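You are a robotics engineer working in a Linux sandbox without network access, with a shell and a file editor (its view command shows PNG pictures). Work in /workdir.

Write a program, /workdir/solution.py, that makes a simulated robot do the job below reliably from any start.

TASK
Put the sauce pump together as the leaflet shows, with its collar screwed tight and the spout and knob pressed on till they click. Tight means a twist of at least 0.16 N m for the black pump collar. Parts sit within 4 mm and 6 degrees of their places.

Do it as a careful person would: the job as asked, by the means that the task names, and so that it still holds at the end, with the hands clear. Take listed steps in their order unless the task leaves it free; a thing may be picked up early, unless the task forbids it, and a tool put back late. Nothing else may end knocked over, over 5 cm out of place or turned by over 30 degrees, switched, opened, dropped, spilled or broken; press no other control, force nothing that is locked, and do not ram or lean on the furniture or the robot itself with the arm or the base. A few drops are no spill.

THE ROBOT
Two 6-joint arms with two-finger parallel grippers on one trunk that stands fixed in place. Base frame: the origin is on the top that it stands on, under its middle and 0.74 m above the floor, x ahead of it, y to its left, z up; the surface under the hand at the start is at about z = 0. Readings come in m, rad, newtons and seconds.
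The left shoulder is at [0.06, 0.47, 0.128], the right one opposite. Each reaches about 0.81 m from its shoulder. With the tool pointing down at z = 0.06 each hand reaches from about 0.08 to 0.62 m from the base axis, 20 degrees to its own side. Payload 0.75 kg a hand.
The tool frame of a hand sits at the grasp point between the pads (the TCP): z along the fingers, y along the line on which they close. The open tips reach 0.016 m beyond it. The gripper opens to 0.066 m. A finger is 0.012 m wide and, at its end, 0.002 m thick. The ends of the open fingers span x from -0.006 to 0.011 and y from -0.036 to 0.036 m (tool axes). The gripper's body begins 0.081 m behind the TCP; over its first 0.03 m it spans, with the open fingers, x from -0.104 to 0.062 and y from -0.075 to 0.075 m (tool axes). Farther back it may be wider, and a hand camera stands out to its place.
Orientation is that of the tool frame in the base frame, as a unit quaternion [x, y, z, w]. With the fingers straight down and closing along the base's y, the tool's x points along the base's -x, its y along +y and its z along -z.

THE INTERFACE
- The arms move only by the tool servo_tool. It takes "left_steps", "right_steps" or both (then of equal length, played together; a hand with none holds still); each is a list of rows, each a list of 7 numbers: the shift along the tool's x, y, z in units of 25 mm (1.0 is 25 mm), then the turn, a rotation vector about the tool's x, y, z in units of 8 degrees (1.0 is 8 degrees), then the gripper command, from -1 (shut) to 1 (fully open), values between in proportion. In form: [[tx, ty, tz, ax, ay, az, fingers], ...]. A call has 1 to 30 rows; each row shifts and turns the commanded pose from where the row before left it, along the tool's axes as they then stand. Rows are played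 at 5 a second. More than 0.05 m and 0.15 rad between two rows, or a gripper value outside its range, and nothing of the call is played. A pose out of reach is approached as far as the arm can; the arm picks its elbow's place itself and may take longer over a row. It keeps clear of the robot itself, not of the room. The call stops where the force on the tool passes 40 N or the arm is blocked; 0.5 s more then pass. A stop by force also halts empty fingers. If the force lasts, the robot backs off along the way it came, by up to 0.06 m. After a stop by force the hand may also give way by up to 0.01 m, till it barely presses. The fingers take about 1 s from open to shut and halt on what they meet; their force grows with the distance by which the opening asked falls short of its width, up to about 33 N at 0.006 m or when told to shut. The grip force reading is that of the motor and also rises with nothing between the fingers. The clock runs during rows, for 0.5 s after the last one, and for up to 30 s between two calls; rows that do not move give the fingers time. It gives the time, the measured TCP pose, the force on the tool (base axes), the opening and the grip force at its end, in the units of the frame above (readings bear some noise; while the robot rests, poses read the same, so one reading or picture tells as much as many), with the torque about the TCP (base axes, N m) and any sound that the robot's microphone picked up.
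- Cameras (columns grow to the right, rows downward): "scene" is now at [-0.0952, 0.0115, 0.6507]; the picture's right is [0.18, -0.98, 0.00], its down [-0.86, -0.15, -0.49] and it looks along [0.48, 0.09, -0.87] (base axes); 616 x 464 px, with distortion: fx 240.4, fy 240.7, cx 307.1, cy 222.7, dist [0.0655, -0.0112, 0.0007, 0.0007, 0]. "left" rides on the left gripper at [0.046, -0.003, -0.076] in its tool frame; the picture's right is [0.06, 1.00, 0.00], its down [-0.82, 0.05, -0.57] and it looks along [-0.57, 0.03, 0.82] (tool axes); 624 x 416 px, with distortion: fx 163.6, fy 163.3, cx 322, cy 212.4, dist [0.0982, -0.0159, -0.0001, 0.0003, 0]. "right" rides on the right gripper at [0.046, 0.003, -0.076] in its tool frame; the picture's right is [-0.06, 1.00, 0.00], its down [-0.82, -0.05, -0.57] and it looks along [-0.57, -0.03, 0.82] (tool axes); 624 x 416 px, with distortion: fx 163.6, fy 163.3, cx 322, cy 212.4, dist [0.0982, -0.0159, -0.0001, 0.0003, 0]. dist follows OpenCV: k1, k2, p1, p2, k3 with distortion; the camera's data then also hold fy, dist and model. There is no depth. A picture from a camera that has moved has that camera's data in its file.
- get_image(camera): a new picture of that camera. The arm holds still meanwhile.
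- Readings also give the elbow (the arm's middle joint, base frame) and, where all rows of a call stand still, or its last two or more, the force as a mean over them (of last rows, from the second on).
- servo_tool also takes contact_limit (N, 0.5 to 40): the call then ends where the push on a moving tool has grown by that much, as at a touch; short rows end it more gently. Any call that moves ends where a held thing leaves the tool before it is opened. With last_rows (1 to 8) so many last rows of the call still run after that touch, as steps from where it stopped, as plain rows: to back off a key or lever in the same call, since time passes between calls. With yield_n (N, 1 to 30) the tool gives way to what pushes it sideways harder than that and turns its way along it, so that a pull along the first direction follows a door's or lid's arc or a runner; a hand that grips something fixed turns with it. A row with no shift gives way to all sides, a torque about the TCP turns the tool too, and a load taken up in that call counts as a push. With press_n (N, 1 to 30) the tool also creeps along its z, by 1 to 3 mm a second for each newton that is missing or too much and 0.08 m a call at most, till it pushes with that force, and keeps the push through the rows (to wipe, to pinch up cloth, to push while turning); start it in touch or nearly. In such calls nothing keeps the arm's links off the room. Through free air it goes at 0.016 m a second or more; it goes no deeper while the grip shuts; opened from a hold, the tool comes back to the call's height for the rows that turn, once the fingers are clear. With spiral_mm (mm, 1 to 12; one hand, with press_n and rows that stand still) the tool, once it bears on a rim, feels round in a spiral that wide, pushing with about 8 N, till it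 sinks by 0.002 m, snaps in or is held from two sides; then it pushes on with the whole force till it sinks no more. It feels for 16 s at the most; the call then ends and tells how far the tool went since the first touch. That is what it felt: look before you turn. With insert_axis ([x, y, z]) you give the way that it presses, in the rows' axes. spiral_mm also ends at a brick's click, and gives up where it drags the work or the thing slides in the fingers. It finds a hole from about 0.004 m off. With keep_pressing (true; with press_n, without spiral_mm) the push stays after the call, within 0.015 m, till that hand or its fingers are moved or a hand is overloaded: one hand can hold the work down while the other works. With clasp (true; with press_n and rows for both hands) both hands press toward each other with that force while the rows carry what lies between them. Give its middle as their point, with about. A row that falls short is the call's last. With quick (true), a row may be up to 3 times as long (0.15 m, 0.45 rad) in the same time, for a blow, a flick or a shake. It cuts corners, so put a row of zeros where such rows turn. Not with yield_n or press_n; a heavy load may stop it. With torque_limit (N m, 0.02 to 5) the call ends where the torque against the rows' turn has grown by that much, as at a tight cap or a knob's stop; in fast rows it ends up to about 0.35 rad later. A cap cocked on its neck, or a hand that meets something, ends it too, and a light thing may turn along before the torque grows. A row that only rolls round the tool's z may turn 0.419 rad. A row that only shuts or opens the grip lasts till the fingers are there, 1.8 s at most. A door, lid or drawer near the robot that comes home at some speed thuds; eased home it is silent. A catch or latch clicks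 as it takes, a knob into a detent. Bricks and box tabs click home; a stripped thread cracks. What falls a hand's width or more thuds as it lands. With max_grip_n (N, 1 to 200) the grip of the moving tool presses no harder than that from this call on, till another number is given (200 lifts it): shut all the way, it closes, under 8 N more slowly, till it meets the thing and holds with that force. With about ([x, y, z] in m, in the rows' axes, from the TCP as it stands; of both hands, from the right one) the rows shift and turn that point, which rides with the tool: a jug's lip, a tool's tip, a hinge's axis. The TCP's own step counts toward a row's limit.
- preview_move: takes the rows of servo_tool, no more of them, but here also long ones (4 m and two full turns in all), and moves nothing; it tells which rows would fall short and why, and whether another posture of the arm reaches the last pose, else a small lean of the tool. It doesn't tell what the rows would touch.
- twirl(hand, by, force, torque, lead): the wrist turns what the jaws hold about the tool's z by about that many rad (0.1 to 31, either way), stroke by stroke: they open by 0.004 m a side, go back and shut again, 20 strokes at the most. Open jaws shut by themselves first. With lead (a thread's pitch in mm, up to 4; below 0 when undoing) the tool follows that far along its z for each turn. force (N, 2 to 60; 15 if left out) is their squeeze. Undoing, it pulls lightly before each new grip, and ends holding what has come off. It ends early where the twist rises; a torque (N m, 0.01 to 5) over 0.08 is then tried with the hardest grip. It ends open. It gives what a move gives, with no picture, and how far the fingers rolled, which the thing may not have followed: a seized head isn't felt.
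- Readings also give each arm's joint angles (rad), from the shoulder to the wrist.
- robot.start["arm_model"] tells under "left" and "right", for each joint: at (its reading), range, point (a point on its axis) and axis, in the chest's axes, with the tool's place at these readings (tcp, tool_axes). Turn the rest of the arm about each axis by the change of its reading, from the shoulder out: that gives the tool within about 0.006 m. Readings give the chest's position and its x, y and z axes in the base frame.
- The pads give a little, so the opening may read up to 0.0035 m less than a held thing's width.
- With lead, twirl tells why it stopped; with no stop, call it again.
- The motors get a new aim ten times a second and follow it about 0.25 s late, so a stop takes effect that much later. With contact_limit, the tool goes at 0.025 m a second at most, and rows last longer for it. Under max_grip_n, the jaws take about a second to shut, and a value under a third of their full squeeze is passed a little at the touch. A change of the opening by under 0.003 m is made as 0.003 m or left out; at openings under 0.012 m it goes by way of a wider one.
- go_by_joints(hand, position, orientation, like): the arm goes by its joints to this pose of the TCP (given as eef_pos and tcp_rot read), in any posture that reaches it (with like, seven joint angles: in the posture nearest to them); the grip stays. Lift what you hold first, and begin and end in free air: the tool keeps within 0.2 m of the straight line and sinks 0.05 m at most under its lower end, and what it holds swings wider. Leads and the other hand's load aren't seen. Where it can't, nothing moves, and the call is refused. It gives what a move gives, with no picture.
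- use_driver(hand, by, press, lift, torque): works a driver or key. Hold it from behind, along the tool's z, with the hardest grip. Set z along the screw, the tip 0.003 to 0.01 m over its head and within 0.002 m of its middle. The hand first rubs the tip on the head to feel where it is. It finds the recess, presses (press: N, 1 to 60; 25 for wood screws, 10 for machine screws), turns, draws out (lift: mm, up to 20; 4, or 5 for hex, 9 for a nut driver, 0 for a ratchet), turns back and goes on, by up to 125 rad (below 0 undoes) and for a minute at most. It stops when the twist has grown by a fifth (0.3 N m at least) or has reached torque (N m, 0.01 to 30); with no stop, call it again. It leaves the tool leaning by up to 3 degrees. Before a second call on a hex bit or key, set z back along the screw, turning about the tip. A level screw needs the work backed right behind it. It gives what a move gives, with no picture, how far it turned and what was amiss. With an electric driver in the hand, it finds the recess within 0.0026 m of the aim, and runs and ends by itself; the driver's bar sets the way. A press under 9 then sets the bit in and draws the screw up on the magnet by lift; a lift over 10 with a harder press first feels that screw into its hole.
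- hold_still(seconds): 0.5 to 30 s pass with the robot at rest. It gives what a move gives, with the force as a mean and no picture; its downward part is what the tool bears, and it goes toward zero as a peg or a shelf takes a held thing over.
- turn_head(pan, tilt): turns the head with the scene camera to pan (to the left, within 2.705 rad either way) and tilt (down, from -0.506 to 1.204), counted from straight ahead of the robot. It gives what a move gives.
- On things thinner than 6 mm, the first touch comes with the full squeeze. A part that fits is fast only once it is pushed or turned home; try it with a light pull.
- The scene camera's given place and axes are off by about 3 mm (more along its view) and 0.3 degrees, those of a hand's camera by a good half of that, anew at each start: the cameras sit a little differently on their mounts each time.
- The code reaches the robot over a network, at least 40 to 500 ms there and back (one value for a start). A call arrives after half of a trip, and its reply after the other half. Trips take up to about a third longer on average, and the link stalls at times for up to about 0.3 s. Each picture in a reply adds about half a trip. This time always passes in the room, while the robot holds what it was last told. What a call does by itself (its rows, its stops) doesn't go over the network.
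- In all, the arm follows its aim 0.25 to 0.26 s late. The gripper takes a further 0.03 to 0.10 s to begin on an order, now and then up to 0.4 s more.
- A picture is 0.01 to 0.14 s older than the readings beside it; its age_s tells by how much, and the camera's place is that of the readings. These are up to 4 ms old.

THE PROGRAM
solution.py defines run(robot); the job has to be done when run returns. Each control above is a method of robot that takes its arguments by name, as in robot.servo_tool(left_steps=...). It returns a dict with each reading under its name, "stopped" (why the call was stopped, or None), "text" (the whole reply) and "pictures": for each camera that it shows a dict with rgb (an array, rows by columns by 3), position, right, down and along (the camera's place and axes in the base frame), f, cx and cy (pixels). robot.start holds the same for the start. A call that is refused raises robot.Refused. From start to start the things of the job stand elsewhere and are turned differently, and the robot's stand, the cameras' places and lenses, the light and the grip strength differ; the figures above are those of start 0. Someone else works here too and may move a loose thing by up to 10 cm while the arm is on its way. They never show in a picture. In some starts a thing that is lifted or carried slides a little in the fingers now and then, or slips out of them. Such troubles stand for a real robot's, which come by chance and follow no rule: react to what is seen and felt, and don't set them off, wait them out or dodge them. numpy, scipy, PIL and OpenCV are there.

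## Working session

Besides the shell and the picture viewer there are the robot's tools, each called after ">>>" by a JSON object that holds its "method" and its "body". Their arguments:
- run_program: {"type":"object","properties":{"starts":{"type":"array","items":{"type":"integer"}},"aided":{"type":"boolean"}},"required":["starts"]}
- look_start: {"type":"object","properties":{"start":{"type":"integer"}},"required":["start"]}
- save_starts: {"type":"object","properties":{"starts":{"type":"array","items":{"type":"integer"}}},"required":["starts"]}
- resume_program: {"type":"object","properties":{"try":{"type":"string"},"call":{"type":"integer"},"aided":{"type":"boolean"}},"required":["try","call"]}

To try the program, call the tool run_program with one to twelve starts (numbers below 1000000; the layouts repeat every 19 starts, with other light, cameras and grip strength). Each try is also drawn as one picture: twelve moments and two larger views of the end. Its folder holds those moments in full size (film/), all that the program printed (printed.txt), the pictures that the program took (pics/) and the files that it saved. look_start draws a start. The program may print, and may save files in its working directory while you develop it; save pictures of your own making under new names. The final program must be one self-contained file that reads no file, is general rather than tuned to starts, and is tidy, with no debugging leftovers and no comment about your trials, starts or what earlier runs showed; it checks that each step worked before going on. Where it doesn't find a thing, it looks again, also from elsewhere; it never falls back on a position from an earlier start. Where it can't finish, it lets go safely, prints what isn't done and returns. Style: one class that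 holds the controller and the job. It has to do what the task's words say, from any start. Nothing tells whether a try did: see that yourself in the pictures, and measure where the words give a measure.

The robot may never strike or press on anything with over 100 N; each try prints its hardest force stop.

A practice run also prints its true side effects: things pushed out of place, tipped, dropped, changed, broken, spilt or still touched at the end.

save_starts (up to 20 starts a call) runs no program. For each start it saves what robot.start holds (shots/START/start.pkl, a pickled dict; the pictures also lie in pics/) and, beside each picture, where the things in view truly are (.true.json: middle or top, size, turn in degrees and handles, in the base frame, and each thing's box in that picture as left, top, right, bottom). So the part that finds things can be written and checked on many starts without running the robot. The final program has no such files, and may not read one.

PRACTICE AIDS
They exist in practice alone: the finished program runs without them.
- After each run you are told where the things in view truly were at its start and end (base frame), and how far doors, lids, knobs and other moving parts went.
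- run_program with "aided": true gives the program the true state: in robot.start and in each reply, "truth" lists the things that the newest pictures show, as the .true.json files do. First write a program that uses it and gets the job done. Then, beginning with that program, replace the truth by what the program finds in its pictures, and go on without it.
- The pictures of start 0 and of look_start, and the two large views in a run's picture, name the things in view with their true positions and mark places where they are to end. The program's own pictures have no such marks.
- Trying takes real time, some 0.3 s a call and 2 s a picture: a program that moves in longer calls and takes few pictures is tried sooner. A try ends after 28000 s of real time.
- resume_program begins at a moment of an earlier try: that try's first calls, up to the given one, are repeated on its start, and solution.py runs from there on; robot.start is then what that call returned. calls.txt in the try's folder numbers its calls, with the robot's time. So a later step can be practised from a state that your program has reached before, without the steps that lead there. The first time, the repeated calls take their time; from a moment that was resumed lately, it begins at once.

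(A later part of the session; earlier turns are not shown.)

```bash
cd /workdir && cat src/a_base.py src/c_job.py src/d_filter.py
```

```text
"""Assemble the sauce pump: body into the well, then lid, plunger, collar, spout and knob.

The parts are found by fitting edge models to the pictures. One Kalman filter holds the places of
the parts and the errors of the arms and cameras, so that every picture also calibrates the arms.
Lengths are in metres, but the tables of shapes are in millimetres. Poses are 4 x 4 matrices.
"""
from types import SimpleNamespace as Bag

import cv2
import numpy as np
from scipy.spatial.transform import Rotation

MM = 0.001
DEG = np.pi / 180
UP = np.array([0.0, 0.0, 1.0])

# ---------------------------------------------------------------------------------------- poses


def frame(place=(0, 0, 0), axes=None):
    pose = np.eye(4)
    pose[:3, 3] = place
    if axes is not None:
        pose[:3, :3] = axes
    return pose


def turn(axis, angle):
    """Rotation matrix about the x (0), y (1) or z (2) axis."""
    matrix = np.eye(3)
    a, b = (axis + 1) % 3, (axis + 2) % 3
    matrix[a, a] = matrix[b, b] = np.cos(angle)
    matrix[b, a] = np.sin(angle)
    matrix[a, b] = -matrix[b, a]
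    return matrix


def twist(six):
    return frame(six[:3], cv2.Rodrigues(np.array(six[3:], float))[0])


def untwist(pose):
    return np.r_[pose[:3, 3], Rotation.from_matrix(pose[:3, :3]).as_rotvec()]


def inverse(pose):
    return frame(-pose[:3, 3] @ pose[:3, :3], pose[:3, :3].T)


def mapped(pose, points):
    return points @ pose[:3, :3].T + pose[:3, 3]


def shifted(pose, by):
    return frame(pose[:3, 3] + by, pose[:3, :3])


def between(a, b, share):
    step = untwist(inverse(a) @ b)
    return a @ twist(step * share)


def adjoint(pose):
    """Maps a small motion in the pose's own axes to one about the base frame's origin."""
    axes = pose[:3, :3]
    return np.block([[axes, np.cross(pose[:3, 3], axes.T).T], [np.zeros((3, 3)), axes]])


def yaw_of(pose):
    return np.arctan2(pose[1, 0] - pose[0, 1], pose[0, 0] + pose[1, 1])


def lean_of(pose):
    return np.arccos(np.clip(pose[2, 2], -1, 1))


def wrapped(angle):
    return (angle + np.pi) % (2 * np.pi) - np.pi


def pointing(heading, tilt):
    """Tool axes: fingers down but tilted toward the heading, the camera looking that way too."""
    return turn(2, heading) @ turn(1, np.pi - tilt)


def spread(shift, angle):
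    """Standard deviations of a pose, from millimetres and degrees (one value or three of each)."""
    return np.r_[np.broadcast_to(shift, 3) * MM, np.broadcast_to(angle, 3) * DEG]


# ----------------------------------------------------------------------------------------- arms

SIDE = {"left": 1, "right": -1}
OTHER = {"left": "right", "right": "left"}
SHOULDER = {hand: np.array([0.06, 0.47 * side, 0.128]) for hand, side in SIDE.items()}
UPPER_ARM, FOREARM, HAND = np.array([0.06, 0.0, 0.3]), 0.3, 0.2
LOWEST = np.array([-2.2, -1.6, 0.42, -2.6, 0.25, -2.98])
HIGHEST = np.array([2.2, 1.15, 2.95, 2.6, 2.12, 2.98])
FULL_OPENING = 0.066


def chain(hand, joints):
    """The tool's pose, a point on each joint's axis, and these axes."""
    side, shoulder = SIDE[hand], SHOULDER[hand]
    waist = turn(2, -side * joints[0])
    elbow = shoulder + waist @ turn(1, joints[1]) @ UPPER_ARM
    forearm = waist @ turn(1, joints[1] + joints[2] - np.pi / 2)
    wrist = elbow + FOREARM * forearm[:, 0]
    rolled = forearm @ turn(0, -side * joints[3])
    axes = rolled @ turn(1, joints[4] + np.pi / 2) @ turn(2, -side * joints[5])
    return (frame(wrist + HAND * axes[:, 2], axes),
            np.array([shoulder, shoulder, elbow, wrist, wrist, wrist]),
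            np.array([-side * UP, waist[:, 1], waist[:, 1], -side * forearm[:, 0], rolled[:, 1],
                      -side * axes[:, 2]]))


def solve(hand, pose, slack=0.0):
    """Joint angles for a tool pose (elbow up, wrist bent down), or None where it is out of range."""
    side, upper = SIDE[hand], np.linalg.norm(UPPER_ARM)
    wrist = pose[:3, 3] - HAND * pose[:3, 2] - SHOULDER[hand]
    span = np.linalg.norm(wrist)
    if not 0.05 < span < upper + FOREARM:
        return None
    heading, crank = np.arctan2(wrist[1], wrist[0]), np.arctan2(UPPER_ARM[0], UPPER_ARM[2])
    shoulder = (np.arccos(wrist[2] / span) - crank
                - np.arccos((upper ** 2 + span ** 2 - FOREARM ** 2) / (2 * upper * span)))
    elbow = crank + np.arccos((span ** 2 - upper ** 2 - FOREARM ** 2) / (2 * upper * FOREARM))
    rest = ((turn(2, heading) @ turn(1, shoulder + elbow - np.pi / 2)).T
            @ pose[:3, :3] @ turn(1, -np.pi / 2))
    joints = np.array([-side * heading, shoulder, elbow, -side * np.arctan2(rest[1, 0], -rest[2, 0]),
                       np.arccos(np.clip(rest[0, 0], -1, 1)), -side * np.arctan2(rest[0, 1], rest[0, 2])])
    give = slack * np.array([1, 1, 3, 3, 2, 1])
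    return joints if np.all(joints > LOWEST - give) and np.all(joints < HIGHEST + give) else None


def weight_torques(hand, joints, load):
    """The torque that gravity puts on each joint, with a load (kg) in the fingers."""
    tool, points, axes = chain(hand, joints)
    shoulder, elbow, wrist = points[1:4]
    masses = np.array([0.8, 0.32, 0.41, 0.12, 0.6 + load])
    centres = np.array([shoulder + 0.7 * (elbow - shoulder), elbow + 0.35 * (wrist - elbow),
                        elbow + 0.8 * (wrist - elbow), wrist + 0.05 * tool[:3, 2],
                        wrist + (0.069 + 0.22 * load) / masses[4] * tool[:3, 2]])
    arms = centres[None] - points[:, None]
    moments = arms[..., 0] * axes[:, 1:2] - arms[..., 1] * axes[:, :1]
    return 9.81 * (moments * np.triu(np.ones((6, 5)), -1)) @ masses


def servo_offset(hand, joints, load, ways):
    """How far each motor's aim must lie from its joint, against sag and friction, moving these ways."""
    torques = weight_torques(hand, joints, load)
    sag = torques * [0, 0.0028, 0.0023, 0.011, 0.006, 0]
    friction = np.abs(torques) * [0, 0.0014, 0.001, 0, 0, 0] + [0.0007, 0.004, 0.004, 0.0028, 0.0038, 0.0018]
    return ways * friction - sag


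# ------------------------------------------------------------------------------------------ job

PAD, FINGERTIP = np.array([2, 0, 10]) * MM, np.array([6, 0, 16.5]) * MM
FINGER_ROOM = 0.021


def part(mass, grip, width, tilt, base, seat, gates, lift=30, veer=np.zeros_like):
    """A part, in millimetres and degrees, but kilograms for its mass.

    It is taken at grip, where it is this wide, best with the tool at this tilt; veer gives the cost of the
    tool's heading. It is clear of its first place when raised by lift. It belongs at seat in the frame
    of base, and gates are the heights above the seat at which it enters or passes over something.
    """
    return Bag(mass=mass, grip=np.array(grip) * MM, width=width * MM, opening=width * MM + FINGER_ROOM, tilt=tilt * DEG,
               base=base, seat=frame(np.array(seat) * MM), gates=np.array(gates) * MM, lift=lift * MM, veer=veer)


def crosswise(heading):
    """Taken crosswise, a long part does not swing, and the camera sees past it."""
    return np.cos(heading) ** 2 + 0.5 * min(np.cos(heading), 0) ** 2


def lengthwise(heading):
    """The fingers must shut beside the spout's tube, or they turn it."""
    return 3 * np.tan(heading) ** 4


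PARTS = {
    "body": part(0.1, (BARREL_X, 0, 95), 29.6, 15, "well", (0, 0, 12), (85, 16), veer=crosswise),
    "lid": part(0.1, (BARREL_X, 0, 19.5), 43, 15, "body", (0, 0, 76), (39, 30, 7), veer=crosswise),
    "plunger": part(0.03, (0, 0, 122), 11, 25, "body", (BARREL_X, 0, 14), (100,), lift=45),
    "collar": part(0.02, (0, 0, 12), 40, 20, "body", (BARREL_X, 0, 108), (50, 33, 6)),
    "spout": part(0.03, (0, 0, 15), 18, 20, "body", (RISER_X, 0, 102), (11,), veer=lengthwise),
    "knob": part(0.02, (0, 0, 21), 39, 25, "plunger", (0, 0, 133), (11,)),
}
# The parts that snap on, and how high their tops are.
SNAPPING = {"spout": 0.030, "knob": 0.028}
STEPS = ("survey", "body", "lid", "plunger", "collar", "tightening", "spout", "knob")
THINGS = ("well", "holder", "leaflet", *PARTS)
SOUGHT = ("well", "holder", "knob", "collar", "lid", "body", "leaflet", "plunger", "spout")
STOWED = {"plunger": frame((-0.030, 0, 0.006)), "spout": frame((0.020, 0, 0.034), turn(1, -DEG))}
RESTS = {}
EYES = {camera: camera + " eye" for camera in (*SIDE, "scene")}

# What is unknown of an arm: its stand, its joints' offsets, their flex under load, and the rest (wobble).
ARM_ERRORS = np.r_[spread(3.5, 0.4), np.array([1.2, 1.2, 1.5, 2.8, 2.8, 2.5]) * DEG,
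                   0, 0.005, 0.01, 0.03, 0.03, 0, spread(0.5, 0.15)]
SLIDE = spread((3, 0.5, 4), (3, 8, 6))
SWINGS = np.array([0, 17, -17, 34, -34, 51, -51]) * DEG
NUDGE = spread((8, 8, 0), (0, 0, 6))
PLAY = {"well": spread((0.7, 0.7, 0), (0, 0, 0.4)), "body": spread((0.7, 0.7, 0.2), 0.4)}
MISFIT = spread((2, 2, 4), (3, 3, 9))
STANDOFF, HOVER = 0.055, 0.02
HEADINGS, TILTS = np.arange(0, 360, 15) * DEG, np.arange(0, 61, 7.5) * DEG
AWKWARD = 1.0
THREAD_LENGTH, THREAD_LEAD, STROKE_STEP = 0.008, 0.0025 / (2 * np.pi), 3 * DEG
TIGHT = 0.4
WORKTOP = (0.15, 0.0, 0.56)
# Where a hand looks round from (x, y to its own side, z, heading and tilt in degrees).
LOOKOUTS = [(0.2, 0.25, 0.3, -20, 0), (0.28, 0.16, 0.29, -100, 15), (0.3, 0.1, 0.28, -50, -5)]
GAZES = [(0.0, 1.02), (0.0, 0.75), (1.2, 1.1), (-1.2, 1.1), (2.6, 1.1), (-2.6, 1.1)]
# How well a thing must match a picture: to be missed, to be learnt from, to be found, and to be sought no more.
AMISS, SURE, FOUND, CERTAIN = 0.44, 0.5, 0.54, 0.7
ATTEMPTS = 7


class Trouble(Exception):
    """A step did not go as it should."""


class PumpFitter:
    """Estimates where things are, plans and plays the arms' moves, and does the job."""

    def __init__(self, robot):
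        self.robot = robot
        self.random = np.random.default_rng(0)
        self.readings, self.joints, self.wishes, self.aims, self.astray = {}, {}, {}, {}, set(SIDE)
        self.grips = dict.fromkeys(SIDE, FULL_OPENING)
        self.ways = {hand: np.zeros(6) for hand in SIDE}
        self.trims = {hand: np.zeros(6) for hand in SIDE}
        self.slots, size = {}, 0
        for name in (*SIDE, *EYES.values(), *THINGS):
            self.slots[name] = slice(size, size + (24 if name in SIDE else 6))
            size = self.slots[name].stop
        self.state, self.cov = np.zeros(size), np.zeros((size, size))
        self.parents, self.anchors = {}, dict.fromkeys(THINGS, frame(-UP))
        self.merits = {name: float(name in STOWED) for name in SOUGHT}
        self.traces, self.step, self.done, self.clicked = {}, None, set(), set()
        for name, anchor in STOWED.items():
            self.put(name, "holder", anchor, spread(0.7, (0.6, 0.6, 2)))
        self.note(robot.start)
        for camera in EYES:
            view = picture(camera, robot.start["pictures"][camera])
            if camera in SIDE:
                self.cov[self.slots[camera], self.slots[camera]] = np.diag(ARM_ERRORS ** 2)
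                self.put(view.eye, camera, inverse(self.read_pose(camera)) @ view.read, spread((1.3, 1.3, 2.5), 0.2))
                # The open fingers in its picture tell how the camera sits on the hand.
                self.accept(self.fitted(view, [camera], self.cov))
            else:
                self.put(view.eye, None, view.read, spread((2.5, 2.5, 4), 0.3))

    # ----------------------------------------------------------------------------------- filter

    def read_pose(self, hand):
        return frame(self.readings[hand + "_eef_pos"], Rotation.from_quat(self.readings[hand + "_tcp_rot"]).as_matrix())

    def note(self, reply):
        """Takes in the readings of a reply."""
        self.readings.update(reply)
        self.listen(reply)
        for hand in SIDE:
            self.follow(hand, self.read_pose(hand))
        for hand in SIDE:
            name = self.held(hand)
            if name and self.readings[hand + "_gripper_width"] < 0.6 * PARTS[name].width:
                self.lose(name)
                self.lose_aim(hand)
                raise Trouble(f"the {name} has slipped out of the fingers")
        return reply

    def listen(self, reply):
        if self.step in SNAPPING and any(sound in str(reply.get("heard")) for sound in ("snap", "click")):
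            self.clicked.add(self.step)
        return reply

    def follow(self, hand, pose):
        """Sets a hand's joints from its pose as read; what was learnt of its wobble fades as it moves."""
        joints = np.delete(self.readings[hand + "_joint angles"], 2)
        for _ in range(3):
            tool, points, axes = chain(hand, joints)
            rates = adjoint(inverse(tool)) @ np.r_[np.cross(points, axes).T, axes.T]
            joints = joints + np.linalg.solve(rates.T @ rates + 1e-6 * np.eye(6), rates.T @ untwist(inverse(tool) @ pose))
        keep = np.exp(-2 * np.linalg.norm(joints - self.joints.get(hand, joints)))
        wobble = slice(self.slots[hand].stop - 6, self.slots[hand].stop)
        self.state[wobble] *= keep
        self.cov[wobble] *= keep
        self.cov[:, wobble] *= keep
        self.cov[wobble, wobble] += np.diag((1 - keep ** 2) * ARM_ERRORS[-6:] ** 2)
        self.joints[hand] = joints

    def held(self, hand):
        return next((name for name in PARTS if self.parents.get(name) == hand), None)

    def load(self, hand):
        return PARTS[self.held(hand)].mass if self.held(hand) else 0.0

    def known(self):
        return [name for name in THINGS if self.root(name) in self.parents]

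    def root(self, name):
        """The outermost thing that a thing sits in or on, or the thing itself."""
        return self.root(self.parents[name]) if self.parents.get(name) in THINGS else name

    def family(self, root):
        """A thing and all that sits in or on it."""
        return [root] + [name for child in THINGS if self.parents.get(child) == root for name in self.family(child)]

    def true_tool(self, hand, joints, state=None):
        """Where the tool truly is at these joint readings, and how that follows from the arm's errors."""
        stand, offsets, flex, wobble = (self.state if state is None else state)[self.slots[hand]].reshape(4, 6)
        torques = weight_torques(hand, joints, self.load(hand))
        tool, points, axes = chain(hand, joints + offsets + flex * torques)
        shoulder = frame(SHOULDER[hand])
        tool = shoulder @ twist(stand) @ inverse(shoulder) @ tool @ twist(wobble)
        columns = np.r_[np.cross(points, axes).T, axes.T]
        return tool, np.c_[adjoint(shoulder), columns, columns * torques, adjoint(tool)]

    def joints_for(self, hand, tool, slack=0.0):
        """The joint readings at which the tool truly has this pose, or None where it is out of reach."""
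        stand, offsets, flex, wobble = self.state[self.slots[hand]].reshape(4, 6)
        shoulder = frame(SHOULDER[hand])
        joints = solve(hand, shoulder @ inverse(shoulder @ twist(stand)) @ tool @ inverse(twist(wobble)), slack)
        return None if joints is None else joints - offsets - flex * weight_torques(hand, joints, self.load(hand))

    def located(self, name, state=None):
        """The pose of a hand, camera or thing, and how its small motions follow from the state's."""
        state = self.state if state is None else state
        if name is None:
            return np.eye(4), np.zeros((6, len(state)))
        pose, rates = self.located(self.parents.get(name), state)
        if name in SIDE:
            pose, rates[:, self.slots[name]] = self.true_tool(name, self.joints[name], state)
        else:
            pose = pose @ self.anchors[name] @ twist(state[self.slots[name]])
            rates[:, self.slots[name]] = adjoint(pose)
        return pose, rates

    def pose(self, name, within=None):
        return inverse(self.located(within)[0]) @ self.located(name)[0]

    def put(self, name, parent, anchor, doubt):
        """Starts a fresh estimate of a thing, in its parent's frame (None is the table)."""
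        slot = self.slots[name]
        self.parents[name], self.anchors[name] = parent, anchor
        self.state[slot] = self.cov[slot] = self.cov[:, slot] = 0
        self.cov[slot, slot] = np.diag(doubt ** 2)

    def snapshot(self):
        return dict(self.parents), dict(self.anchors), self.state.copy(), self.cov.copy()

    def restore(self, snapshot):
        self.parents, self.anchors, self.state, self.cov = snapshot

    def attach(self, name, parent):
        """From now on the thing moves with this parent."""
        (pose, rates), (base, base_rates) = self.located(name), self.located(parent)
        change = np.eye(len(self.state))
        change[self.slots[name]] = adjoint(inverse(pose)) @ (rates - base_rates)
        self.cov = change @ self.cov @ change.T
        self.parents[name], self.anchors[name] = parent, inverse(base) @ pose
        self.state[self.slots[name]] = 0

    def doubt(self, name):
        """Has a thing sought anew, beginning round its last place."""
        self.traces[name], self.merits[name] = self.pose(name)[:3, 3], 0.0

    def lose(self, name):
        self.doubt(name)
        self.done.discard(name)
        del self.parents[name]

    def loosened(self, name, doubt=None):
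        """The covariance if a thing may have moved: about the pads if it is held, else about its foot."""
        pose, parent = self.pose(name), self.parents[name]
        if doubt is None:
            doubt = SLIDE if parent in SIDE else MISFIT if parent else NUDGE
        pivot = self.pose(parent) @ frame(PAD) if parent in SIDE else frame(pose[:3, 3])
        effect = adjoint(inverse(pose) @ pivot) * doubt
        cov = self.cov.copy()
        cov[self.slots[name], self.slots[name]] += effect @ effect.T
        return cov
```

```bash
cd /workdir && cat src/b_shapes.py
```

```text
# --------------------------------------------------------------------------------------- shapes

BARREL_X, RISER_X = -31, 31


def outline(half_x, half_y, z, cut=3):
    return [line for side in (-1, 1) for line in (
        ((cut - half_x, side * half_y, z), (half_x - cut, side * half_y, z)),
        ((side * half_x, cut - half_y, z), (side * half_x, half_y - cut, z)))]


def corners(half_x, half_y, low, high):
    return [((x, y, low), (x, y, high)) for x in (-half_x, half_x) for y in (-half_y, half_y)]


def circle(radius, z, count, x=0):
    return [(x + radius * np.cos(a), radius * np.sin(a), z) for a in np.arange(count) * 2 * np.pi / count]


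def sheet(x, rise):
    """A point of the leaflet's face, which leans back."""
    return x, -92 + 153.5 * rise, 2 + 262 * rise


def box(low, high):
    """A convex solid as rows of (outward normal, offset)."""
    return np.c_[np.r_[np.eye(3), -np.eye(3)], np.r_[high, np.negative(low)]]


def edge_points(model, eye, count):
    """Points on a model's edges as seen from eye (in its frame), count for each stretch of edge,
    and the step from each point to the next."""
    ends = list(model.lines)
    for a, b, radius in model.tubes:
        along = (b - a) / np.linalg.norm(b - a)
        out = eye - a - along * ((eye - a) @ along) + 1e-9
        near = min(radius / np.linalg.norm(out), 0.999)
        out /= np.linalg.norm(out)
        across = np.cross(along, out) * np.sqrt(1 - near ** 2)
        ends += [np.array([a, b]) + radius * (near * out + side * across) for side in (-1, 1)]
    ends = np.reshape(ends, (-1, 2, 3))
    steps = np.repeat((ends[:, 1] - ends[:, 0]) / count, count, axis=0)
    points = np.repeat(ends[:, 0], count, axis=0) + steps * np.tile(np.arange(count) + 0.5, len(ends))[:, None]
    angles = (np.arange(4 * count) + 0.5) * np.pi / (2 * count)
    round_ = np.c_[np.cos(angles), np.sin(angles), 0 * angles]
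    return (np.vstack([points] + [(x, 0, z) + radius * round_ for x, z, radius in model.rings]),
            np.vstack([steps] + [np.cross(UP, round_) * radius * np.pi / (2 * count) for *_, radius in model.rings]))


def blocked(model, points, eye, skin=0.0004):
    """Whether the model's solids stand between each point and the eye (all in its frame)."""
    ray = eye - points + 1e-10
    hidden = np.zeros(len(points), bool)

    def radius_at(share, x):
        return np.hypot(points[:, 0] + share * ray[:, 0] - x, points[:, 1] + share * ray[:, 1])

    def through_solid(enter, leave):
        hit = enter < leave
        for x, radius in model.holes:
            hit &= np.maximum(radius_at(enter, x), radius_at(leave, x)) > radius + skin
        return hit

    for block in model.blocks:
        rate = ray @ block[:, :3].T
        share = (block[:, 3] - skin - points @ block[:, :3].T) / rate
        hidden |= through_solid(np.where(rate < 0, share, 0).max(1), np.where(rate > 0, share, 1).min(1))
    for x, low, high, radius in model.drums:
        caps = (np.array([[low + skin], [high - skin]]) - points[:, 2]) / ray[:, 2]
        enter, leave = caps.min(0).clip(0), np.minimum(caps.max(0), 1)
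        nearest = -((points[:, 0] - x) * ray[:, 0] + points[:, 1] * ray[:, 1]) / (ray[:, :2] ** 2).sum(1)
        hidden |= through_solid(enter, leave) & (radius_at(nearest.clip(enter, leave), x) < radius - skin)
    return hidden


def clearance(model, points):
    """A lower bound on each point's distance from the model's solids (points in its frame)."""
    gaps = [(points @ block[:, :3].T - block[:, 3]).max(1) for block in model.blocks]
    gaps += [np.maximum(np.hypot(points[:, 0] - x, points[:, 1]) - radius,
                        np.maximum(low - points[:, 2], points[:, 2] - high))
             for x, low, high, radius in model.drums]
    return np.min(gaps, axis=0)


def skin_points(model):
    """Points all over a model's surface, to test its clearance from other things."""
    points = [edge_points(model, eye, 7)[0] for eye in np.eye(3)[:2]]
    points += [circle(radius, z, 8, x) for x, low, high, radius in model.drums for z in (low, high)]
    points += [[(x, y, z) for x in (block[0, 3], -block[3, 3]) for y in (block[1, 3], -block[4, 3])
                for z in (block[2, 3], -block[5, 3])] for block in model.blocks]
    points = np.vstack(points)
    return points[np.unique(np.round(points / 0.008), axis=0, return_index=True)[1]]


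def shape(lines=(), rings=(), posts=(), tubes=(), blocks=(), drums=(), holes=(), spots=(), period=360,
          vivid=False, blur=0.25):
    """A model for the cameras and for keeping clear.

    Edges: lines, rings (x, z, radius), and the outlines of tubes (end, end, radius) and posts.
    Solids: blocks, drums and posts (x, bottom, top, radius), pierced by holes (x, radius).
    Spots: (colour, 1 or -1 for present or absent, points); a vivid thing is known by them.
    The shape repeats after period degrees, and its edges are true to blur millimetres.
    """
    tubes = [*tubes, *(((x, 0, low), (x, 0, high), radius) for x, low, high, radius in posts)]
    model = Bag(lines=np.reshape(lines, (-1, 2, 3)) * MM, rings=np.reshape(rings, (-1, 3)) * MM,
                tubes=[(np.array(a) * MM, np.array(b) * MM, radius * MM) for a, b, radius in tubes],
                blocks=[block * [1, 1, 1, MM] for block in blocks],
                drums=np.reshape([*drums, *posts], (-1, 4)) * MM, holes=np.reshape(holes, (-1, 2)) * MM,
                spots=[(colour, sign, np.array(points) * MM) for colour, sign, points in spots],
                period=period * DEG, vivid=vivid, blur=blur * MM)
    model.skin = skin_points(model)
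    model.radius = np.linalg.norm(model.skin[:, :2], axis=1).max()
    return model


SHAPES = {
    "well": shape(
        lines=outline(72.6, 50, 95, 5) + outline(74.2, 51.4, 0, 5) + corners(73.2, 50.7, 12, 88),
        blocks=[box((71.9, -50.7, 0), (73.2, 50.7, 95)), box((-73.2, -50.7, 0), (-71.9, 50.7, 95)),
                box((-73.2, 49.4, 0), (73.2, 50.7, 95)), box((-73.2, -50.7, 0), (73.2, -49.4, 95)),
                box((-73.2, -50.7, 0), (73.2, 50.7, 5))],
        spots=[("red", 1, [(x, y, z) for x in (-36, 0, 36) for y in (-53, 53) for z in (41, 66)]),
               ("blue", -1, [(x, y, 20) for x in (-40, 40) for y in (-20, 20)])],
        period=180, blur=0.4),
    "body": shape(
        lines=outline(52, 18, 11.5) + outline(52, 18, 0),
        rings=[(BARREL_X, 114, 10.9), (BARREL_X, 113.5, 14.6), (RISER_X, 113, 5.3)],
        posts=[(BARREL_X, 12, 102, 14.8), (RISER_X, 12, 102, 7.1), (RISER_X, 102, 113, 5.3)],
        blocks=[box((-52, -18, 0), (52, 18, 12))], drums=[(BARREL_X, 102, 113.5, 14.6)],
        spots=[("dark", 1, circle(4, 114, 4, BARREL_X))]),
    "lid": shape(
        lines=outline(78, 55.5, 10.3),
        rings=[(BARREL_X, 24, 21.5), (BARREL_X, 24, 15.5), (BARREL_X, 10.3, 21.5), (RISER_X, 10.3, 8.4)],
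        blocks=[box((-78, -55.5, 8), (78, 55.5, 10.3))], drums=[(BARREL_X, 8, 24, 21.5)],
        holes=[(BARREL_X, 15.5), (RISER_X, 8.4)],
        spots=[("plain", 1, [(x, y, 10.5) for x in (-62, 5, 58) for y in (-38, 38)] + [(58, 0, 10.5)])]),
    "plunger": shape(
        rings=[(0, 61.5, 11.2), (0, 76.8, 11.2), (0, 144, 3.2)],
        posts=[(0, 61.5, 76.8, 11.2), (0, 77, 134, 5.5), (0, 134, 144, 3.2)], drums=[(0, 0, 61.5, 9.5)],
        spots=[("plain", 1, [(0, 0, 145)])], period=0),
    "collar": shape(
        rings=[(0, 0, 20.3), (0, 19.5, 20.3)], posts=[(0, 0, 19.5, 20.3)], holes=[(0, 6.5)],
        spots=[("dark", 1, circle(14, 20, 6)), ("dark", -1, circle(33, 8, 8)), ("red", -1, circle(8, 20, 3)),
               ("blue", -1, circle(8, 20, 3))],
        period=0, vivid=True),
    "spout": shape(
        rings=[(0, 29.9, 7.5), (0, 27.7, 9.5), (0, 0, 9.5)], posts=[(0, 0, 27.7, 9.45)],
        tubes=[((10, 0, 22.4), (62, 0, 22.4), 4.8), ((71.5, 0, 17.3), (80.5, 0, 3.6), 4.8)],
        blocks=[box((9, -3.4, 19), (67, 3.4, 25.8)),
                np.r_[box((66, -3.4, 1), (84, 3.4, 24)), [(0.835, 0, 0.55, 72.6), (-0.835, 0, -0.55, -65.8)]]],
        drums=[(0, 27, 29.9, 7.5)]),
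    "knob": shape(
        rings=[(0, 15.2, 19.2), (0, 26.2, 19.2)], posts=[(0, 15.2, 26.2, 19.2), (0, 0, 15.2, 10.5)],
        spots=[("red", 1, circle(13, 28, 6)), ("red", -1, circle(33, 15, 8))], period=0, vivid=True),
    "holder": shape(
        lines=outline(60, 35, 33.4) + outline(60, 35, 0) + corners(60, 35, 2, 31),
        blocks=[box((-60, -35, 0), (60, 35, 33.6)), box((50, -8, 33), (58, 8, 52))],
        spots=[("blue", 1, [(x, y, 34) for x in (-50, -10, 45) for y in (-26, 26)])], vivid=True, blur=0.4),
    "leaflet": shape(
        lines=[(sheet(x, rise), sheet(x + 103, rise)) for x in (-208, -104, 0, 104) for rise in (0, 1)]
        + [(sheet(x, rise), sheet(x, rise + 0.33)) for x in (-210, 210) for rise in (0, 0.33, 0.67)],
        blocks=[np.r_[box((-210, -96, 0), (210, 96, 264)), [[0, -0.863, 0.505, 80]]]],
        spots=[("bright", 1, [sheet(x, rise) for x in (-195, -100, 0, 100, 195) for rise in (0.06, 0.3, 0.6, 0.96)]),
               ("plain", 1, [sheet(x, rise) for x, rise in (
                   (50, 0.95), (115, 0.95), (180, 0.95), (155, 0.5), (155, 0.38), (-175, 0.17), (-35, 0.17))]),
               ("plain", -1, [sheet(x, rise) for x, rise in (
                   (-180, 0.94), (-135, 0.94), (-80, 0.94), (-40, 0.94), (-50, 0.78), (52, 0.78), (147, 0.75),
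                   (-151, 0.46), (-43, 0.47), (52, 0.3), (-105, 0.18))])],
        vivid=True, blur=2),
    "stand": shape(
        blocks=[box((-220, y - 55, 0), (-20, y + 55, 45)) for y in (-470, 470)]
        + [box((-40, y - 100, 0), (160, y + 100, 15)) for y in (-470, 470)]
        + [box((-5, y - 65, 0), (125, y + 65, 90)) for y in (-470, 470)],
        drums=[(0, 0, 45, 53), (0, 45, 100, 38)] + [(2 - 0.26 * z, z, z + 110, 31) for z in (100, 200, 300, 400)]),
}

# The +y finger with the jaws shut, in the tool frame: its blade and its knuckle as convex hulls,
# and the edges of it that the hand's camera sees against the table.
FINGER_HULLS = [
    np.array([(7, 0, 16.5), (-3, 0, 16.5), (7, 2, 16.5), (-19, 6.8, -58), (18.5, 5.6, -38),
              (18, 24, -42), (-19, 24, -58)]) * MM,
    np.array([(x, y, z) for y in (6.3, 24.5) for x, z in
              ((18.5, -39), (25, -44), (28, -49), (28, -56), (19, -78), (-15, -60), (-15, -85))]) * MM]
FINGER_EDGES = np.array([((7, 0.36, 16.5), (-3, 0.36, 16.5)), ((-3.5, 0.94, 14), (-14, 2.05, -35)),
                         ((8.23, 2.6, 15), (12.94, 11, -7))])
SHAPES.update(dict.fromkeys(SIDE, shape(
    lines=[(line + [0, FULL_OPENING / 2 / MM, 0]) * [1, side, 1] for line in FINGER_EDGES for side in (-1, 1)])))
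# Balls (x, y, z, radius) that enclose a finger, and the rest of the hand.
FINGER_BALLS = np.array([(x, y, z, radius) for z, y, radius, xs in (
    (15, 1.2, 1.5, (-3, 2, 7)), (8, 2.5, 2.5, (-3, 2, 7)), (0, 4, 3.5, (-4, 2, 8)), (-10, 6.5, 5, (-4, 8)),
    (-22, 9.5, 7, (-5, 9)), (-36, 13, 9, (-6, 11)), (-52, 16, 11, (-8, 5, 18)), (-70, 16, 12, (-8, 12)))
    for x in xs]) * MM
HAND_BALLS = np.array([(x, y, -97, 18) for x in (-18, 18) for y in (-60, -30, 0, 30, 60)]
                      + [(48, 0, -80, 15), (-50, 0, -112, 24), (-80, 0, -106, 27), (0, 0, -135, 38),
                         (0, 0, -175, 40)]) * MM


def hand_balls(tool, opening):
    """Balls that enclose the fingers and the hand."""
    finger = FINGER_BALLS + [0, opening / 2, 0, 0]
    balls = np.vstack([finger, finger * [1, -1, 1, 1], HAND_BALLS])
    return np.c_[mapped(tool, balls[:, :3]), balls[:, 3]]


def arm_balls(hand, joints):
    """Balls that enclose the arm above the hand."""
    shoulder, elbow, wrist = chain(hand, joints)[1][1:4]
    links = np.vstack([np.linspace(wrist, elbow, 8), np.linspace(elbow, shoulder, 7)[1:5]])
    return np.c_[links, [0.045, 0.045, 0.04, 0.03, 0.03, 0.035, 0.045, 0.05] + [0.05] * 4]


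# ------------------------------------------------------------------------------------- pictures


def picture(camera, data):
    """A picture with what the edge and colour tests need, and the camera's pose as it is read."""
    rgb = data["rgb"].astype(np.float32)
    left, _, right = np.linalg.svd(np.c_[data["right"], data["down"], data["along"]])
    return Bag(eye=camera + " eye", balls=np.zeros((0, 4)), rgb=rgb, tones=16 * np.sqrt(rgb + 6), read=frame(data["position"], left @ right),
               focal=(float(data["f"]), float(data.get("fy", data["f"]))), centre=(float(data["cx"]), float(data["cy"])),
               lens=[float(k) for k in data.get("dist", np.zeros(5))], mask=np.zeros(rgb.shape[:2], np.uint8), maps={})


def pixels(view, points):
    """Where points in the camera's frame show in the picture."""
    flat = points[..., :2] / np.maximum(points[..., 2:], 0.002)
    x, y = flat[..., 0], flat[..., 1]
    square = np.minimum(x * x + y * y, 5.3)
    k1, k2, p1, p2 = view.lens[:4]
    scale = 1 + square * (k1 + k2 * square) + 2 * (p1 * y + p2 * x).clip(-0.01, 0.01)
    return np.stack([(x * scale + p2 * square) * view.focal[0] + view.centre[0],
                     (y * scale + p1 * square) * view.focal[1] + view.centre[1]], -1)


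def sample(image, places, blend=cv2.INTER_LINEAR, outside=0.0):
    """The image's values at an array of pixel places."""
    count = places.size // 2
    grid = np.zeros((count // 1024 * 1024 + 1024, 2), np.float32)
    grid[:count] = places.reshape(-1, 2).clip(-9999, 9999)
    values = cv2.remap(image, grid.reshape(-1, 1024, 2), None, blend, borderValue=(outside,) * 4)
    return values.reshape(len(grid), -1)[:count].reshape(places.shape[:-1] + image.shape[2:])


def finger_mask(view, mount, opening):
    """Marks the pixels that a hand's own fingers and body cover."""
    mask = np.zeros_like(view.mask)
    share = np.linspace(0, 1, 20)[:, None]
    for side in (-1, 1):
        for hull in FINGER_HULLS:
            points = mapped(inverse(mount), (hull + [0, opening / 2, 0]) * [1, side, 1])
            rim = cv2.convexHull((points[:, :2] / np.maximum(points[:, 2:], 0.004)).astype(np.float32))
            rim = (rim * (1 - share) + np.roll(rim, -1, axis=0) * share).reshape(-1, 2)
            cv2.fillPoly(mask, [pixels(view, np.c_[rim, np.ones(len(rim))]).round().astype(np.int32)], 1)
    mask[int(view.centre[1] + 1.1 * view.focal[1]):] = 1
    return cv2.dilate(mask, np.ones((5, 5), np.uint8))


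def colour_map(view, colour):
    """From -1 (surely not) to 1 (surely) for each pixel."""
    if colour not in view.maps:
        red, green, blue = np.moveaxis(cv2.GaussianBlur(view.rgb, (0, 0), 0.7), 2, 0)
        value = np.maximum(np.maximum(red, green), blue)
        usual = np.percentile(value[view.mask == 0], 65)
        if colour == "plain":
            level = 2 - cv2.morphologyEx(np.sqrt(value), cv2.MORPH_GRADIENT, np.ones((3, 3))) * 2.5
            level = np.minimum(level, (value / usual - 0.5) * 8)
        else:
            level = {"red": ((red - green) / (red + 15) - 0.31) * 10, "blue": ((blue - red) / (blue + 15) - 0.27) * 8,
                     "dark": (0.53 - value / usual) * 9, "bright": (blue / usual - 0.85) * 6}[colour]
        view.maps[colour] = (level.clip(-1, 1) * (view.mask == 0)).astype(np.float32)
    return view.maps[colour]


def edge_field(view, blur):
    """Blurred edge strength as a vector of twice the edge's angle: clutter cancels out in it."""
    if blur not in view.maps:
        tones = cv2.GaussianBlur(view.tones, (0, 0), 0.6)
        dx, dy = (cv2.Sobel(tones, cv2.CV_32F, *order, scale=0.125) for order in ((1, 0), (0, 1)))
        field = np.dstack([(dx * dx - dy * dy).mean(2), (2 * dx * dy).mean(2)])
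        field *= ((view.mask == 0) / (np.linalg.norm(field, axis=2) + 9))[..., None]
        view.maps[blur] = cv2.GaussianBlur(field, (0, 0), blur)
    return view.maps[blur]


def edge_match(view, blur, places, normals):
    field = sample(edge_field(view, blur), places)
    x, y = normals[..., 0], normals[..., 1]
    return field[..., 0] * (x * x - y * y) + field[..., 1] * 2 * x * y


def edge_peaks(view, places, normals, reach):
    """Offsets and weights of the best edges that cross each normal, within reach pixels."""
    offsets = np.arange(-np.ceil(reach) - 1, np.ceil(reach) + 1.1, 0.5)
    line = places[:, None] + offsets[:, None] * normals[:, None]
    aside = 1.2 * normals[:, None, ::-1] * [1, -1]
    tones = sum(sample(view.tones, line + k * aside, cv2.INTER_CUBIC) for k in (-1, 0, 1)) / 3
    slope = np.sqrt(((tones[:, 2:] - tones[:, :-2]) ** 2).mean(2))
    covered = sample(view.mask, line[:, 1:-1], cv2.INTER_NEAREST, 1) > 0
    before, here, after = slope[:, :-2], slope[:, 1:-1], slope[:, 2:]
    peak = (here > before) & (here >= after) & ~covered[:, :-2] & ~covered[:, 2:]
    where = offsets[2:-2] + peak * 0.25 * (before - after) / np.minimum(before - 2 * here + after, -1e-6)
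    weights = peak * here ** 2 / (here ** 2 + 9) * np.sqrt(here / (here + 25))
    best = np.argsort(-weights, axis=1)[:, :6]
    return np.take_along_axis(where, best, 1), np.take_along_axis(weights, best, 1)


def nearest_edges(peaks, offsets, width):
    """The offset of the edge near each expected offset, and how sure it is (0 to 1)."""
    where, weights = peaks
    pull = weights * np.exp(-0.5 * ((where - offsets[:, None]) / width) ** 2)
    total = pull.sum(1)
    return (pull * where).sum(1) / (total + 1e-9), total / (total + 0.08)


def distinct(keys, scores, apart, count):
    """The indices of the best scores whose keys lie this far apart."""
    order, chosen = np.argsort(-scores), []
    while len(order) and len(chosen) < count:
        chosen.append(order[0])
        order = order[np.linalg.norm(keys[order] - keys[order[0]], axis=1) > apart]
    return chosen
```

```bash
cd /workdir && cat src/e_vision.py
```

```text
    # ----------------------------------------------------------------------------------- vision

    def shoot(self, camera):
        view = picture(camera, self.listen(self.robot.get_image(camera=camera))["pictures"][camera])
        if camera in SIDE:
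            self.follow(camera, view.read @ inverse(self.anchors[view.eye]))
            view.mask = finger_mask(view, self.pose(view.eye, camera), self.readings[camera + "_gripper_width"])
        else:
            self.anchors[view.eye] = view.read
        view.balls = np.vstack([self.balls(hand, self.joints[hand]) for hand in SIDE if hand != camera])
        return view

    def balls(self, hand, joints, opening=None):
        opening = self.readings[hand + "_gripper_width"] if opening is None else opening
        return np.vstack([hand_balls(self.true_tool(hand, joints)[0], opening), arm_balls(hand, joints)])

    def in_sight(self, view, points, state=None, but=()):
        """Whether each point (base frame) shows in the picture, with nothing known in front of it."""
        camera = self.located(view.eye, state)[0]
        eye, local = camera[:3, 3], mapped(inverse(camera), points)
        seen = (local[:, 2] > 0.015) & (np.hypot(local[:, 0], local[:, 1]) < 1.9 * local[:, 2])
        seen &= sample(view.mask, pixels(view, local), cv2.INTER_NEAREST, 1) == 0
        for name in (*self.known(), None):
            if name not in but and seen.any():
                back = inverse(self.located(name, state)[0])
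                seen[seen] = ~blocked(SHAPES[name or "stand"], mapped(back, points[seen]), mapped(back, eye))
        rays, centres = points[seen] - eye, view.balls[:, :3] - eye
        lengths = np.linalg.norm(rays, axis=1)[:, None]
        along = (rays / lengths @ centres.T).clip(0, lengths)
        aside = (centres ** 2).sum(1) - 2 * along * (rays / lengths @ centres.T) + along ** 2
        seen[seen] = (aside > view.balls[:, 3] ** 2).all(1)
        return seen

    def marks(self, view, names, state):
        """The points on these things' edges that should show in the picture."""
        eye, count, parts = self.located(view.eye, state)[0][:3, 3], 10, []
        for index, name in enumerate(names):
            pose = self.located(name, state)[0]
            points, steps = edge_points(SHAPES[name], mapped(inverse(pose), eye), count)
            parts.append((points, steps, np.full(len(points), index), mapped(pose, points)))
        points, steps, owners, world = map(np.concatenate, zip(*parts))
        seen = self.in_sight(view, world, state)
        return Bag(names=names, points=points[seen], steps=steps[seen], owners=owners[seen],
                   edges=np.flatnonzero(seen) // count)

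    def projected(self, view, marks, state):
        """Where the marks show, their normals and weights, and how they move with their things' poses."""
        camera, camera_rates = self.located(view.eye, state)
        located = [self.located(name, state) for name in marks.names]
        poses = np.array([inverse(camera) @ pose for pose, _ in located])
        axes = poses[marks.owners, :3, :3]
        local = np.einsum("nij,nj->ni", axes, marks.points) + poses[marks.owners, :3, 3]
        places = pixels(view, local)
        slopes = np.stack([pixels(view, local + 1e-5 * axes[..., k]) - places for k in range(3)], -1) / 1e-5
        along = np.einsum("nij,nj->ni", slopes, marks.steps)
        lengths = np.linalg.norm(along, axis=1) + 1e-9
        return Bag(places=places, normals=along[:, ::-1] * [1, -1] / lengths[:, None], weights=np.minimum(lengths / 4, 1),
                   slopes=np.concatenate([slopes, np.cross(marks.points[:, None], slopes)], -1),
                   scales=view.focal[0] / np.linalg.norm(local, axis=1),
                   rates=np.array([adjoint(inverse(pose)) @ (rates - camera_rates) for pose, rates in located]))

    def guesses(self, view, marks, cov):
        """Changes of the state, as likely as cov says, that lay the marks on edges of the picture."""
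        shown = self.projected(view, marks, self.state)
        values, vectors = np.linalg.eigh(cov)
        root = vectors * np.sqrt(values.clip(0))
        moves = np.einsum("nij,njk->nik", shown.slopes, (shown.rates @ root)[marks.owners])
        basis = np.linalg.eigh(np.einsum("n,nij,nik->jk", shown.weights, moves, moves, optimize=True))[1][:, :-8:-1]
        moves = (moves @ basis).astype(np.float32)
        squares = (moves ** 2).sum(1)
        reach = np.sqrt(shown.weights @ squares ** 2 / (shown.weights @ squares + 1e-9)) + 1e-3
        if reach.max() < 1.3:
            return []
        crowd = self.random.normal(0, 1.3, (2500, len(reach))) * (reach > 0.5)
        pull = 0.004 * np.sqrt(shown.weights.sum())
        for blur in (4, 2.5, 2.5, 1.5, 1.5, 1, 1):
            if blur > 1.5 * reach.max():
                continue
            places = shown.places.astype(np.float32) + np.tensordot(crowd.astype(np.float32), moves, (1, 2))
            scores = edge_match(view, blur, places, shown.normals) @ shown.weights - pull * (crowd ** 2).sum(1)
            best = distinct(crowd * reach, scores, 1.3 * blur, 30)
            leaders, crowd = crowd[best], np.repeat(crowd[best], 30, axis=0)
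            crowd += self.random.normal(size=crowd.shape) * np.minimum(0.5 * blur / reach, 0.4) * (reach > 0.5)
            crowd[::30] = leaders
        return list(leaders[:5] @ (root @ basis).T)

    def refined(self, view, names, cov, step, wide=2.0):
        """Fits the things to the picture's edges from a guessed step of the state (an iterated Kalman update)."""
        marks = self.marks(view, names, self.state + step)
        count, edges = len(names), np.unique(marks.edges, return_inverse=True)[1]
        member = np.eye(count)[marks.owners]
        same_edge = np.eye(edges.max(initial=0) + 1)[edges]
        gain, shares, surety = np.zeros((6 * count, 6 * count)), np.zeros(count), np.zeros(count)
        pulls = np.zeros(6 * count)
        rates = np.zeros((6 * count, len(step)))
        for width in (wide, 0.65 * wide, 0.8, 0.8) if len(edges) else ():
            shown = self.projected(view, marks, self.state + step)
            rates = shown.rates.reshape(6 * count, -1)
            slopes = np.einsum("nk,ni,nij->nkj", member, shown.normals, shown.slopes).reshape(len(edges), -1)
            peaks = edge_peaks(view, shown.places, shown.normals, 2.5 * width + 1)
            prior, start = rates @ cov @ rates.T, slopes @ (rates @ step)
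            bias = 0.25 ** 2 + (shown.scales * np.array([SHAPES[name].blur for name in names])[marks.owners]) ** 2
            offsets = np.zeros(len(edges))
            for _ in range(4):
                found, sure = nearest_edges(peaks, offsets, width)
                weights = shown.weights * sure / (0.7 * width) ** 2
                # The points of one edge share an error of the model, so they count as less than their sum.
                shared = same_edge.T @ (slopes * weights[:, None])
                total = same_edge.T @ weights + same_edge.sum(0) / (same_edge.T @ bias)
                weighted = weights[:, None] * (slopes - same_edge @ (shared / total[:, None]))
                information = weighted.T @ slopes
                solved = np.linalg.solve(np.eye(6 * count) + information @ prior,
                                         np.c_[weighted.T @ (found + start), information])
                pulls, gain = solved[:, 0], solved[:, 1:]
                offsets = slopes @ (prior @ pulls) - start
            step = cov @ (rates.T @ pulls)
            shares, surety = member.T @ shown.weights, member.T @ (shown.weights * sure)
        strain = pulls @ rates @ step
        return Bag(step=step, cov=cov, rates=rates, gain=gain, score=(surety - 0.35 * shares).sum() - 0.15 * strain,
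                   shares=dict(zip(names, shares)), sure=dict(zip(names, surety / (shares + 1e-9))))

    def fitted(self, view, names, cov):
        marks = self.marks(view, names, self.state)
        steps = [np.zeros_like(self.state)] + (self.guesses(view, marks, cov) if len(marks.points) > 8 else [])
        return max((self.refined(view, names, cov, step) for step in steps), key=lambda fit: fit.score)

    def accept(self, fit):
        spill = fit.cov @ fit.rates.T
        cov = fit.cov - spill @ fit.gain @ spill.T
        self.state, self.cov = self.state + fit.step, (cov + cov.T) / 2

    def hue(self, view, name, state, unseen=0):
        """How well the picture's colours suit a thing: from -1 to 1, or unseen where they do not show."""
        pose, camera, votes = self.located(name, state)[0], self.located(view.eye, state)[0], [[], []]
        for colour, sign, points in SHAPES[name].spots:
            points = mapped(pose, points)
            seen = self.in_sight(view, points, state)
            if seen.mean() > 0.3:
                places = pixels(view, mapped(inverse(camera), points[seen]))
                votes[sign < 0].append(sign * sample(colour_map(view, colour), places).mean())
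        return min(np.mean(votes[0] or unseen), min(votes[1], default=1) + 0.5)

    def judged(self, view, fit):
        """Adds to a fit, for each thing that shows enough of itself, how surely it is there (0 to 1)."""
        fit.verdicts = {name: sure + 0.3 * min(self.hue(view, name, self.state + fit.step), 0) * SHAPES[name].vivid
                        for name, sure in fit.sure.items() if fit.shares[name] > 6}
        return fit

    def support(self, fit, name):
        """How well a fit bears out where a thing is, with all that it carries (nan: it does not show)."""
        family = [kin for kin in self.family(name) if kin in fit.verdicts]
        return np.average([fit.verdicts[kin] for kin in family], weights=[fit.shares[kin] for kin in family]) if family else np.nan

    def refitted(self, view, fit, name):
        """The fit, or a clearly better one in which this thing has moved. A held part may have swung between the pads."""
        start = anchor = self.anchors[name]
        for swing in SWINGS if self.parents[name] == self.parents[view.eye] in SIDE else [0]:
            if not swing or self.support(fit, name) < CERTAIN + 0.04:
                self.anchors[name] = frame(PAD, turn(1, swing)) @ frame(-PAD) @ start
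                other = self.judged(view, self.fitted(view, self.known(), self.loosened(name)))
                if (other.score > fit.score + 2 + 0.04 * sum(other.shares[kin] for kin in self.family(name))
                        and not self.support(other, name) < self.support(fit, name) + 0.03):
                    fit, anchor = other, self.anchors[name]
        self.anchors[name] = anchor
        return fit

    def look(self, camera, *watched):
        """Takes a picture and learns from it; watched things are also sought a little way off."""
        view = self.shoot(camera)
        names, view.verdicts = self.known(), {}
        if not names:
            return view
        fit = self.judged(view, self.fitted(view, names, self.cov))
        for name in watched:
            # What has been fitted stays put, and what should be hidden must not be drawn onto other edges.
            if name in names and name not in self.done and (self.parents[name] == camera or self.support(fit, name) >= 0):
                fit = self.refitted(view, fit, name)
        view.verdicts, view.shares = fit.verdicts, fit.shares
        trusted = [name for name in names if view.verdicts.get(name, 0) > SURE]
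        for name in trusted:
            self.merits[name] = max(self.merits[name], view.verdicts[name])
        if trusted:
            self.accept(self.refined(view, trusted, fit.cov, fit.step))
        return view

    def sightings(self, view, root, rest, near):
        """Poses on the table at which a thing, resting in this way, would best explain the picture."""
        camera = self.pose(view.eye)
        eye, back = camera[:3, 3], inverse(camera).astype(np.float32)
        family = [(SHAPES[name], rest @ self.pose(name, root)) for name in self.family(root)]
        height = max(mapped(pose, model.skin)[:, 2].max() for model, pose in family)
        size = max(np.abs(mapped(pose, model.skin)[:, :2]).max() for model, pose in family)
        blur = 1.5 if size < 0.15 else 2.5
        pace = 2.3 * blur * (eye[2] + 0.03) / view.focal[0]
        spots = np.mgrid[-0.4:0.8:pace, -0.7:0.7:pace, :1].reshape(3, -1).T
        spots = spots[np.linalg.norm(spots[:, :2] - near[:2], axis=1) < near[2]]
        spots = spots[np.any([self.in_sight(view, spots + z * UP, but=self.family(root)) for z in (0.01, height)], axis=0)]
        for name in (*self.known(), None):
            if name not in self.family(root):
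                spots = spots[clearance(SHAPES[name or "stand"], mapped(inverse(self.pose(name)), spots + 0.007 * UP)) > 0.012]
        if not len(spots):
            return []
        bearings = np.arctan2(*(spots - eye).T[1::-1])
        distance = np.median(np.linalg.norm((spots - eye)[:, :2], axis=1))
        period = 2 * np.pi if len(family) > 1 or lean_of(rest) > 0.1 else SHAPES[root].period
        rows = []
        for aspect in np.arange(0, period + 1e-3, min(pace / size, 15 * DEG)):
            local_eye = turn(2, -aspect) @ [-distance, 0, eye[2]]
            cos, sin = (wave(bearings + aspect).astype(np.float32)[:, None] for wave in (np.cos, np.sin))

            def shown(points):
                x, y, z = points.T.astype(np.float32)
                world = np.stack([cos * x - sin * y, sin * x + cos * y, z + 0 * cos], -1)
                return pixels(view, mapped(back, world + spots[:, None].astype(np.float32)))

            def facing(points):
                return ~np.any([blocked(model, mapped(inverse(pose), points), mapped(inverse(pose), local_eye))
                                for model, pose in family], axis=0)

            edges = [(mapped(pose, points), steps @ pose[:3, :3].T) for model, pose in family
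                     for points, steps in [edge_points(model, mapped(inverse(pose), local_eye), 8)]]
            points, steps = map(np.vstack, zip(*edges))
            lengths = np.cumsum(np.linalg.norm(steps, axis=1) * facing(points))
            chosen = np.searchsorted(lengths, (np.arange(48) + 0.5) / 48 * lengths[-1])
            places = shown(points[chosen])
            along = shown(points[chosen] + steps[chosen]) - places
            normals = along[..., ::-1] * [1, -1] / (np.linalg.norm(along, axis=-1, keepdims=True) + 1e-6)
            scores = edge_match(view, blur, places, normals).mean(1) * blur / 1.5
            for colour, sign, points in SHAPES[root].spots:
                points = mapped(rest, points)
                points = points[facing(points)]
                votes = sign * sample(colour_map(view, colour), shown(points)).mean(1) if len(points) else -sign
                scores += 0.06 * (1 + SHAPES[root].vivid) * (votes - 1)
            best = np.argsort(-scores)[:40]
            rows.append(np.c_[scores[best], spots[best, :2], bearings[best] + aspect])
        rows = np.vstack(rows)
        keys = np.c_[rows[:, 1:3] / pace, 4 * np.cos(rows[:, 3]) * (period > 0), 4 * np.sin(rows[:, 3]) * (period > 0)]
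        return [frame((x, y, 0), turn(2, yaw)) @ rest for _, x, y, yaw in rows[distinct(keys, rows[:, 0], 1.6, 20)]]

    def find(self, view, name, near):
        """Seeks a thing on the table within a circle (x, y, radius), and in the places made for it.
        If it is not found, all stays as it was."""
        saved = self.snapshot()
        self.put(name, None, frame(-UP), spread(0, 0))
        places = [(None, pose) for rest in RESTS.get(name, [np.eye(4)]) for pose in self.sightings(view, name, rest, np.array(near))]
        if name in PARTS and name in self.traces:
            places += [(seat.base, seat.anchor) for seat in self.seats(name)] + [("holder", STOWED.get(name))] * (name in STOWED)
        family, best, still = self.family(name), (max(FOUND, self.merits[name]), None), np.zeros_like(self.state)
        for parent, anchor in places:
            if parent is not None and parent not in self.known():
                continue
            for wide in (2.0 + 2 * (name == "leaflet"), 1.5):
                self.put(name, parent, anchor, spread(0, 0))
                fit = self.refined(view, family, self.loosened(name), still, wide)
                anchor = anchor @ twist(fit.step[self.slots[name]])
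            sure = sum(fit.sure[kin] * fit.shares[kin] for kin in family) / (sum(fit.shares.values()) + 2)
            model = SHAPES[name]
            hue = self.hue(view, name, self.state + fit.step, -model.vivid) if model.spots else 1
            merit = sure + 0.15 * (1 + model.vivid) * (hue - 1)
            if merit > best[0] and (parent or self.gap(mapped(anchor, model.skin), family).min() > -0.006):
                best = (merit, (parent, anchor))
        if best[1] is None:
            self.restore(saved)
            return False
        self.merits[name] = best[0]
        self.put(name, *best[1], spread(0, 0))
        self.accept(self.refined(view, family, self.loosened(name), still))
        return True

    def gap(self, points, but=()):
        """How far each point lies from the things (all but these) and from the robot's stand."""
        return np.min([clearance(SHAPES[name or "stand"], mapped(inverse(self.pose(name)), points))
                       for name in (*self.known(), None) if name is None or name not in but], axis=0)
```

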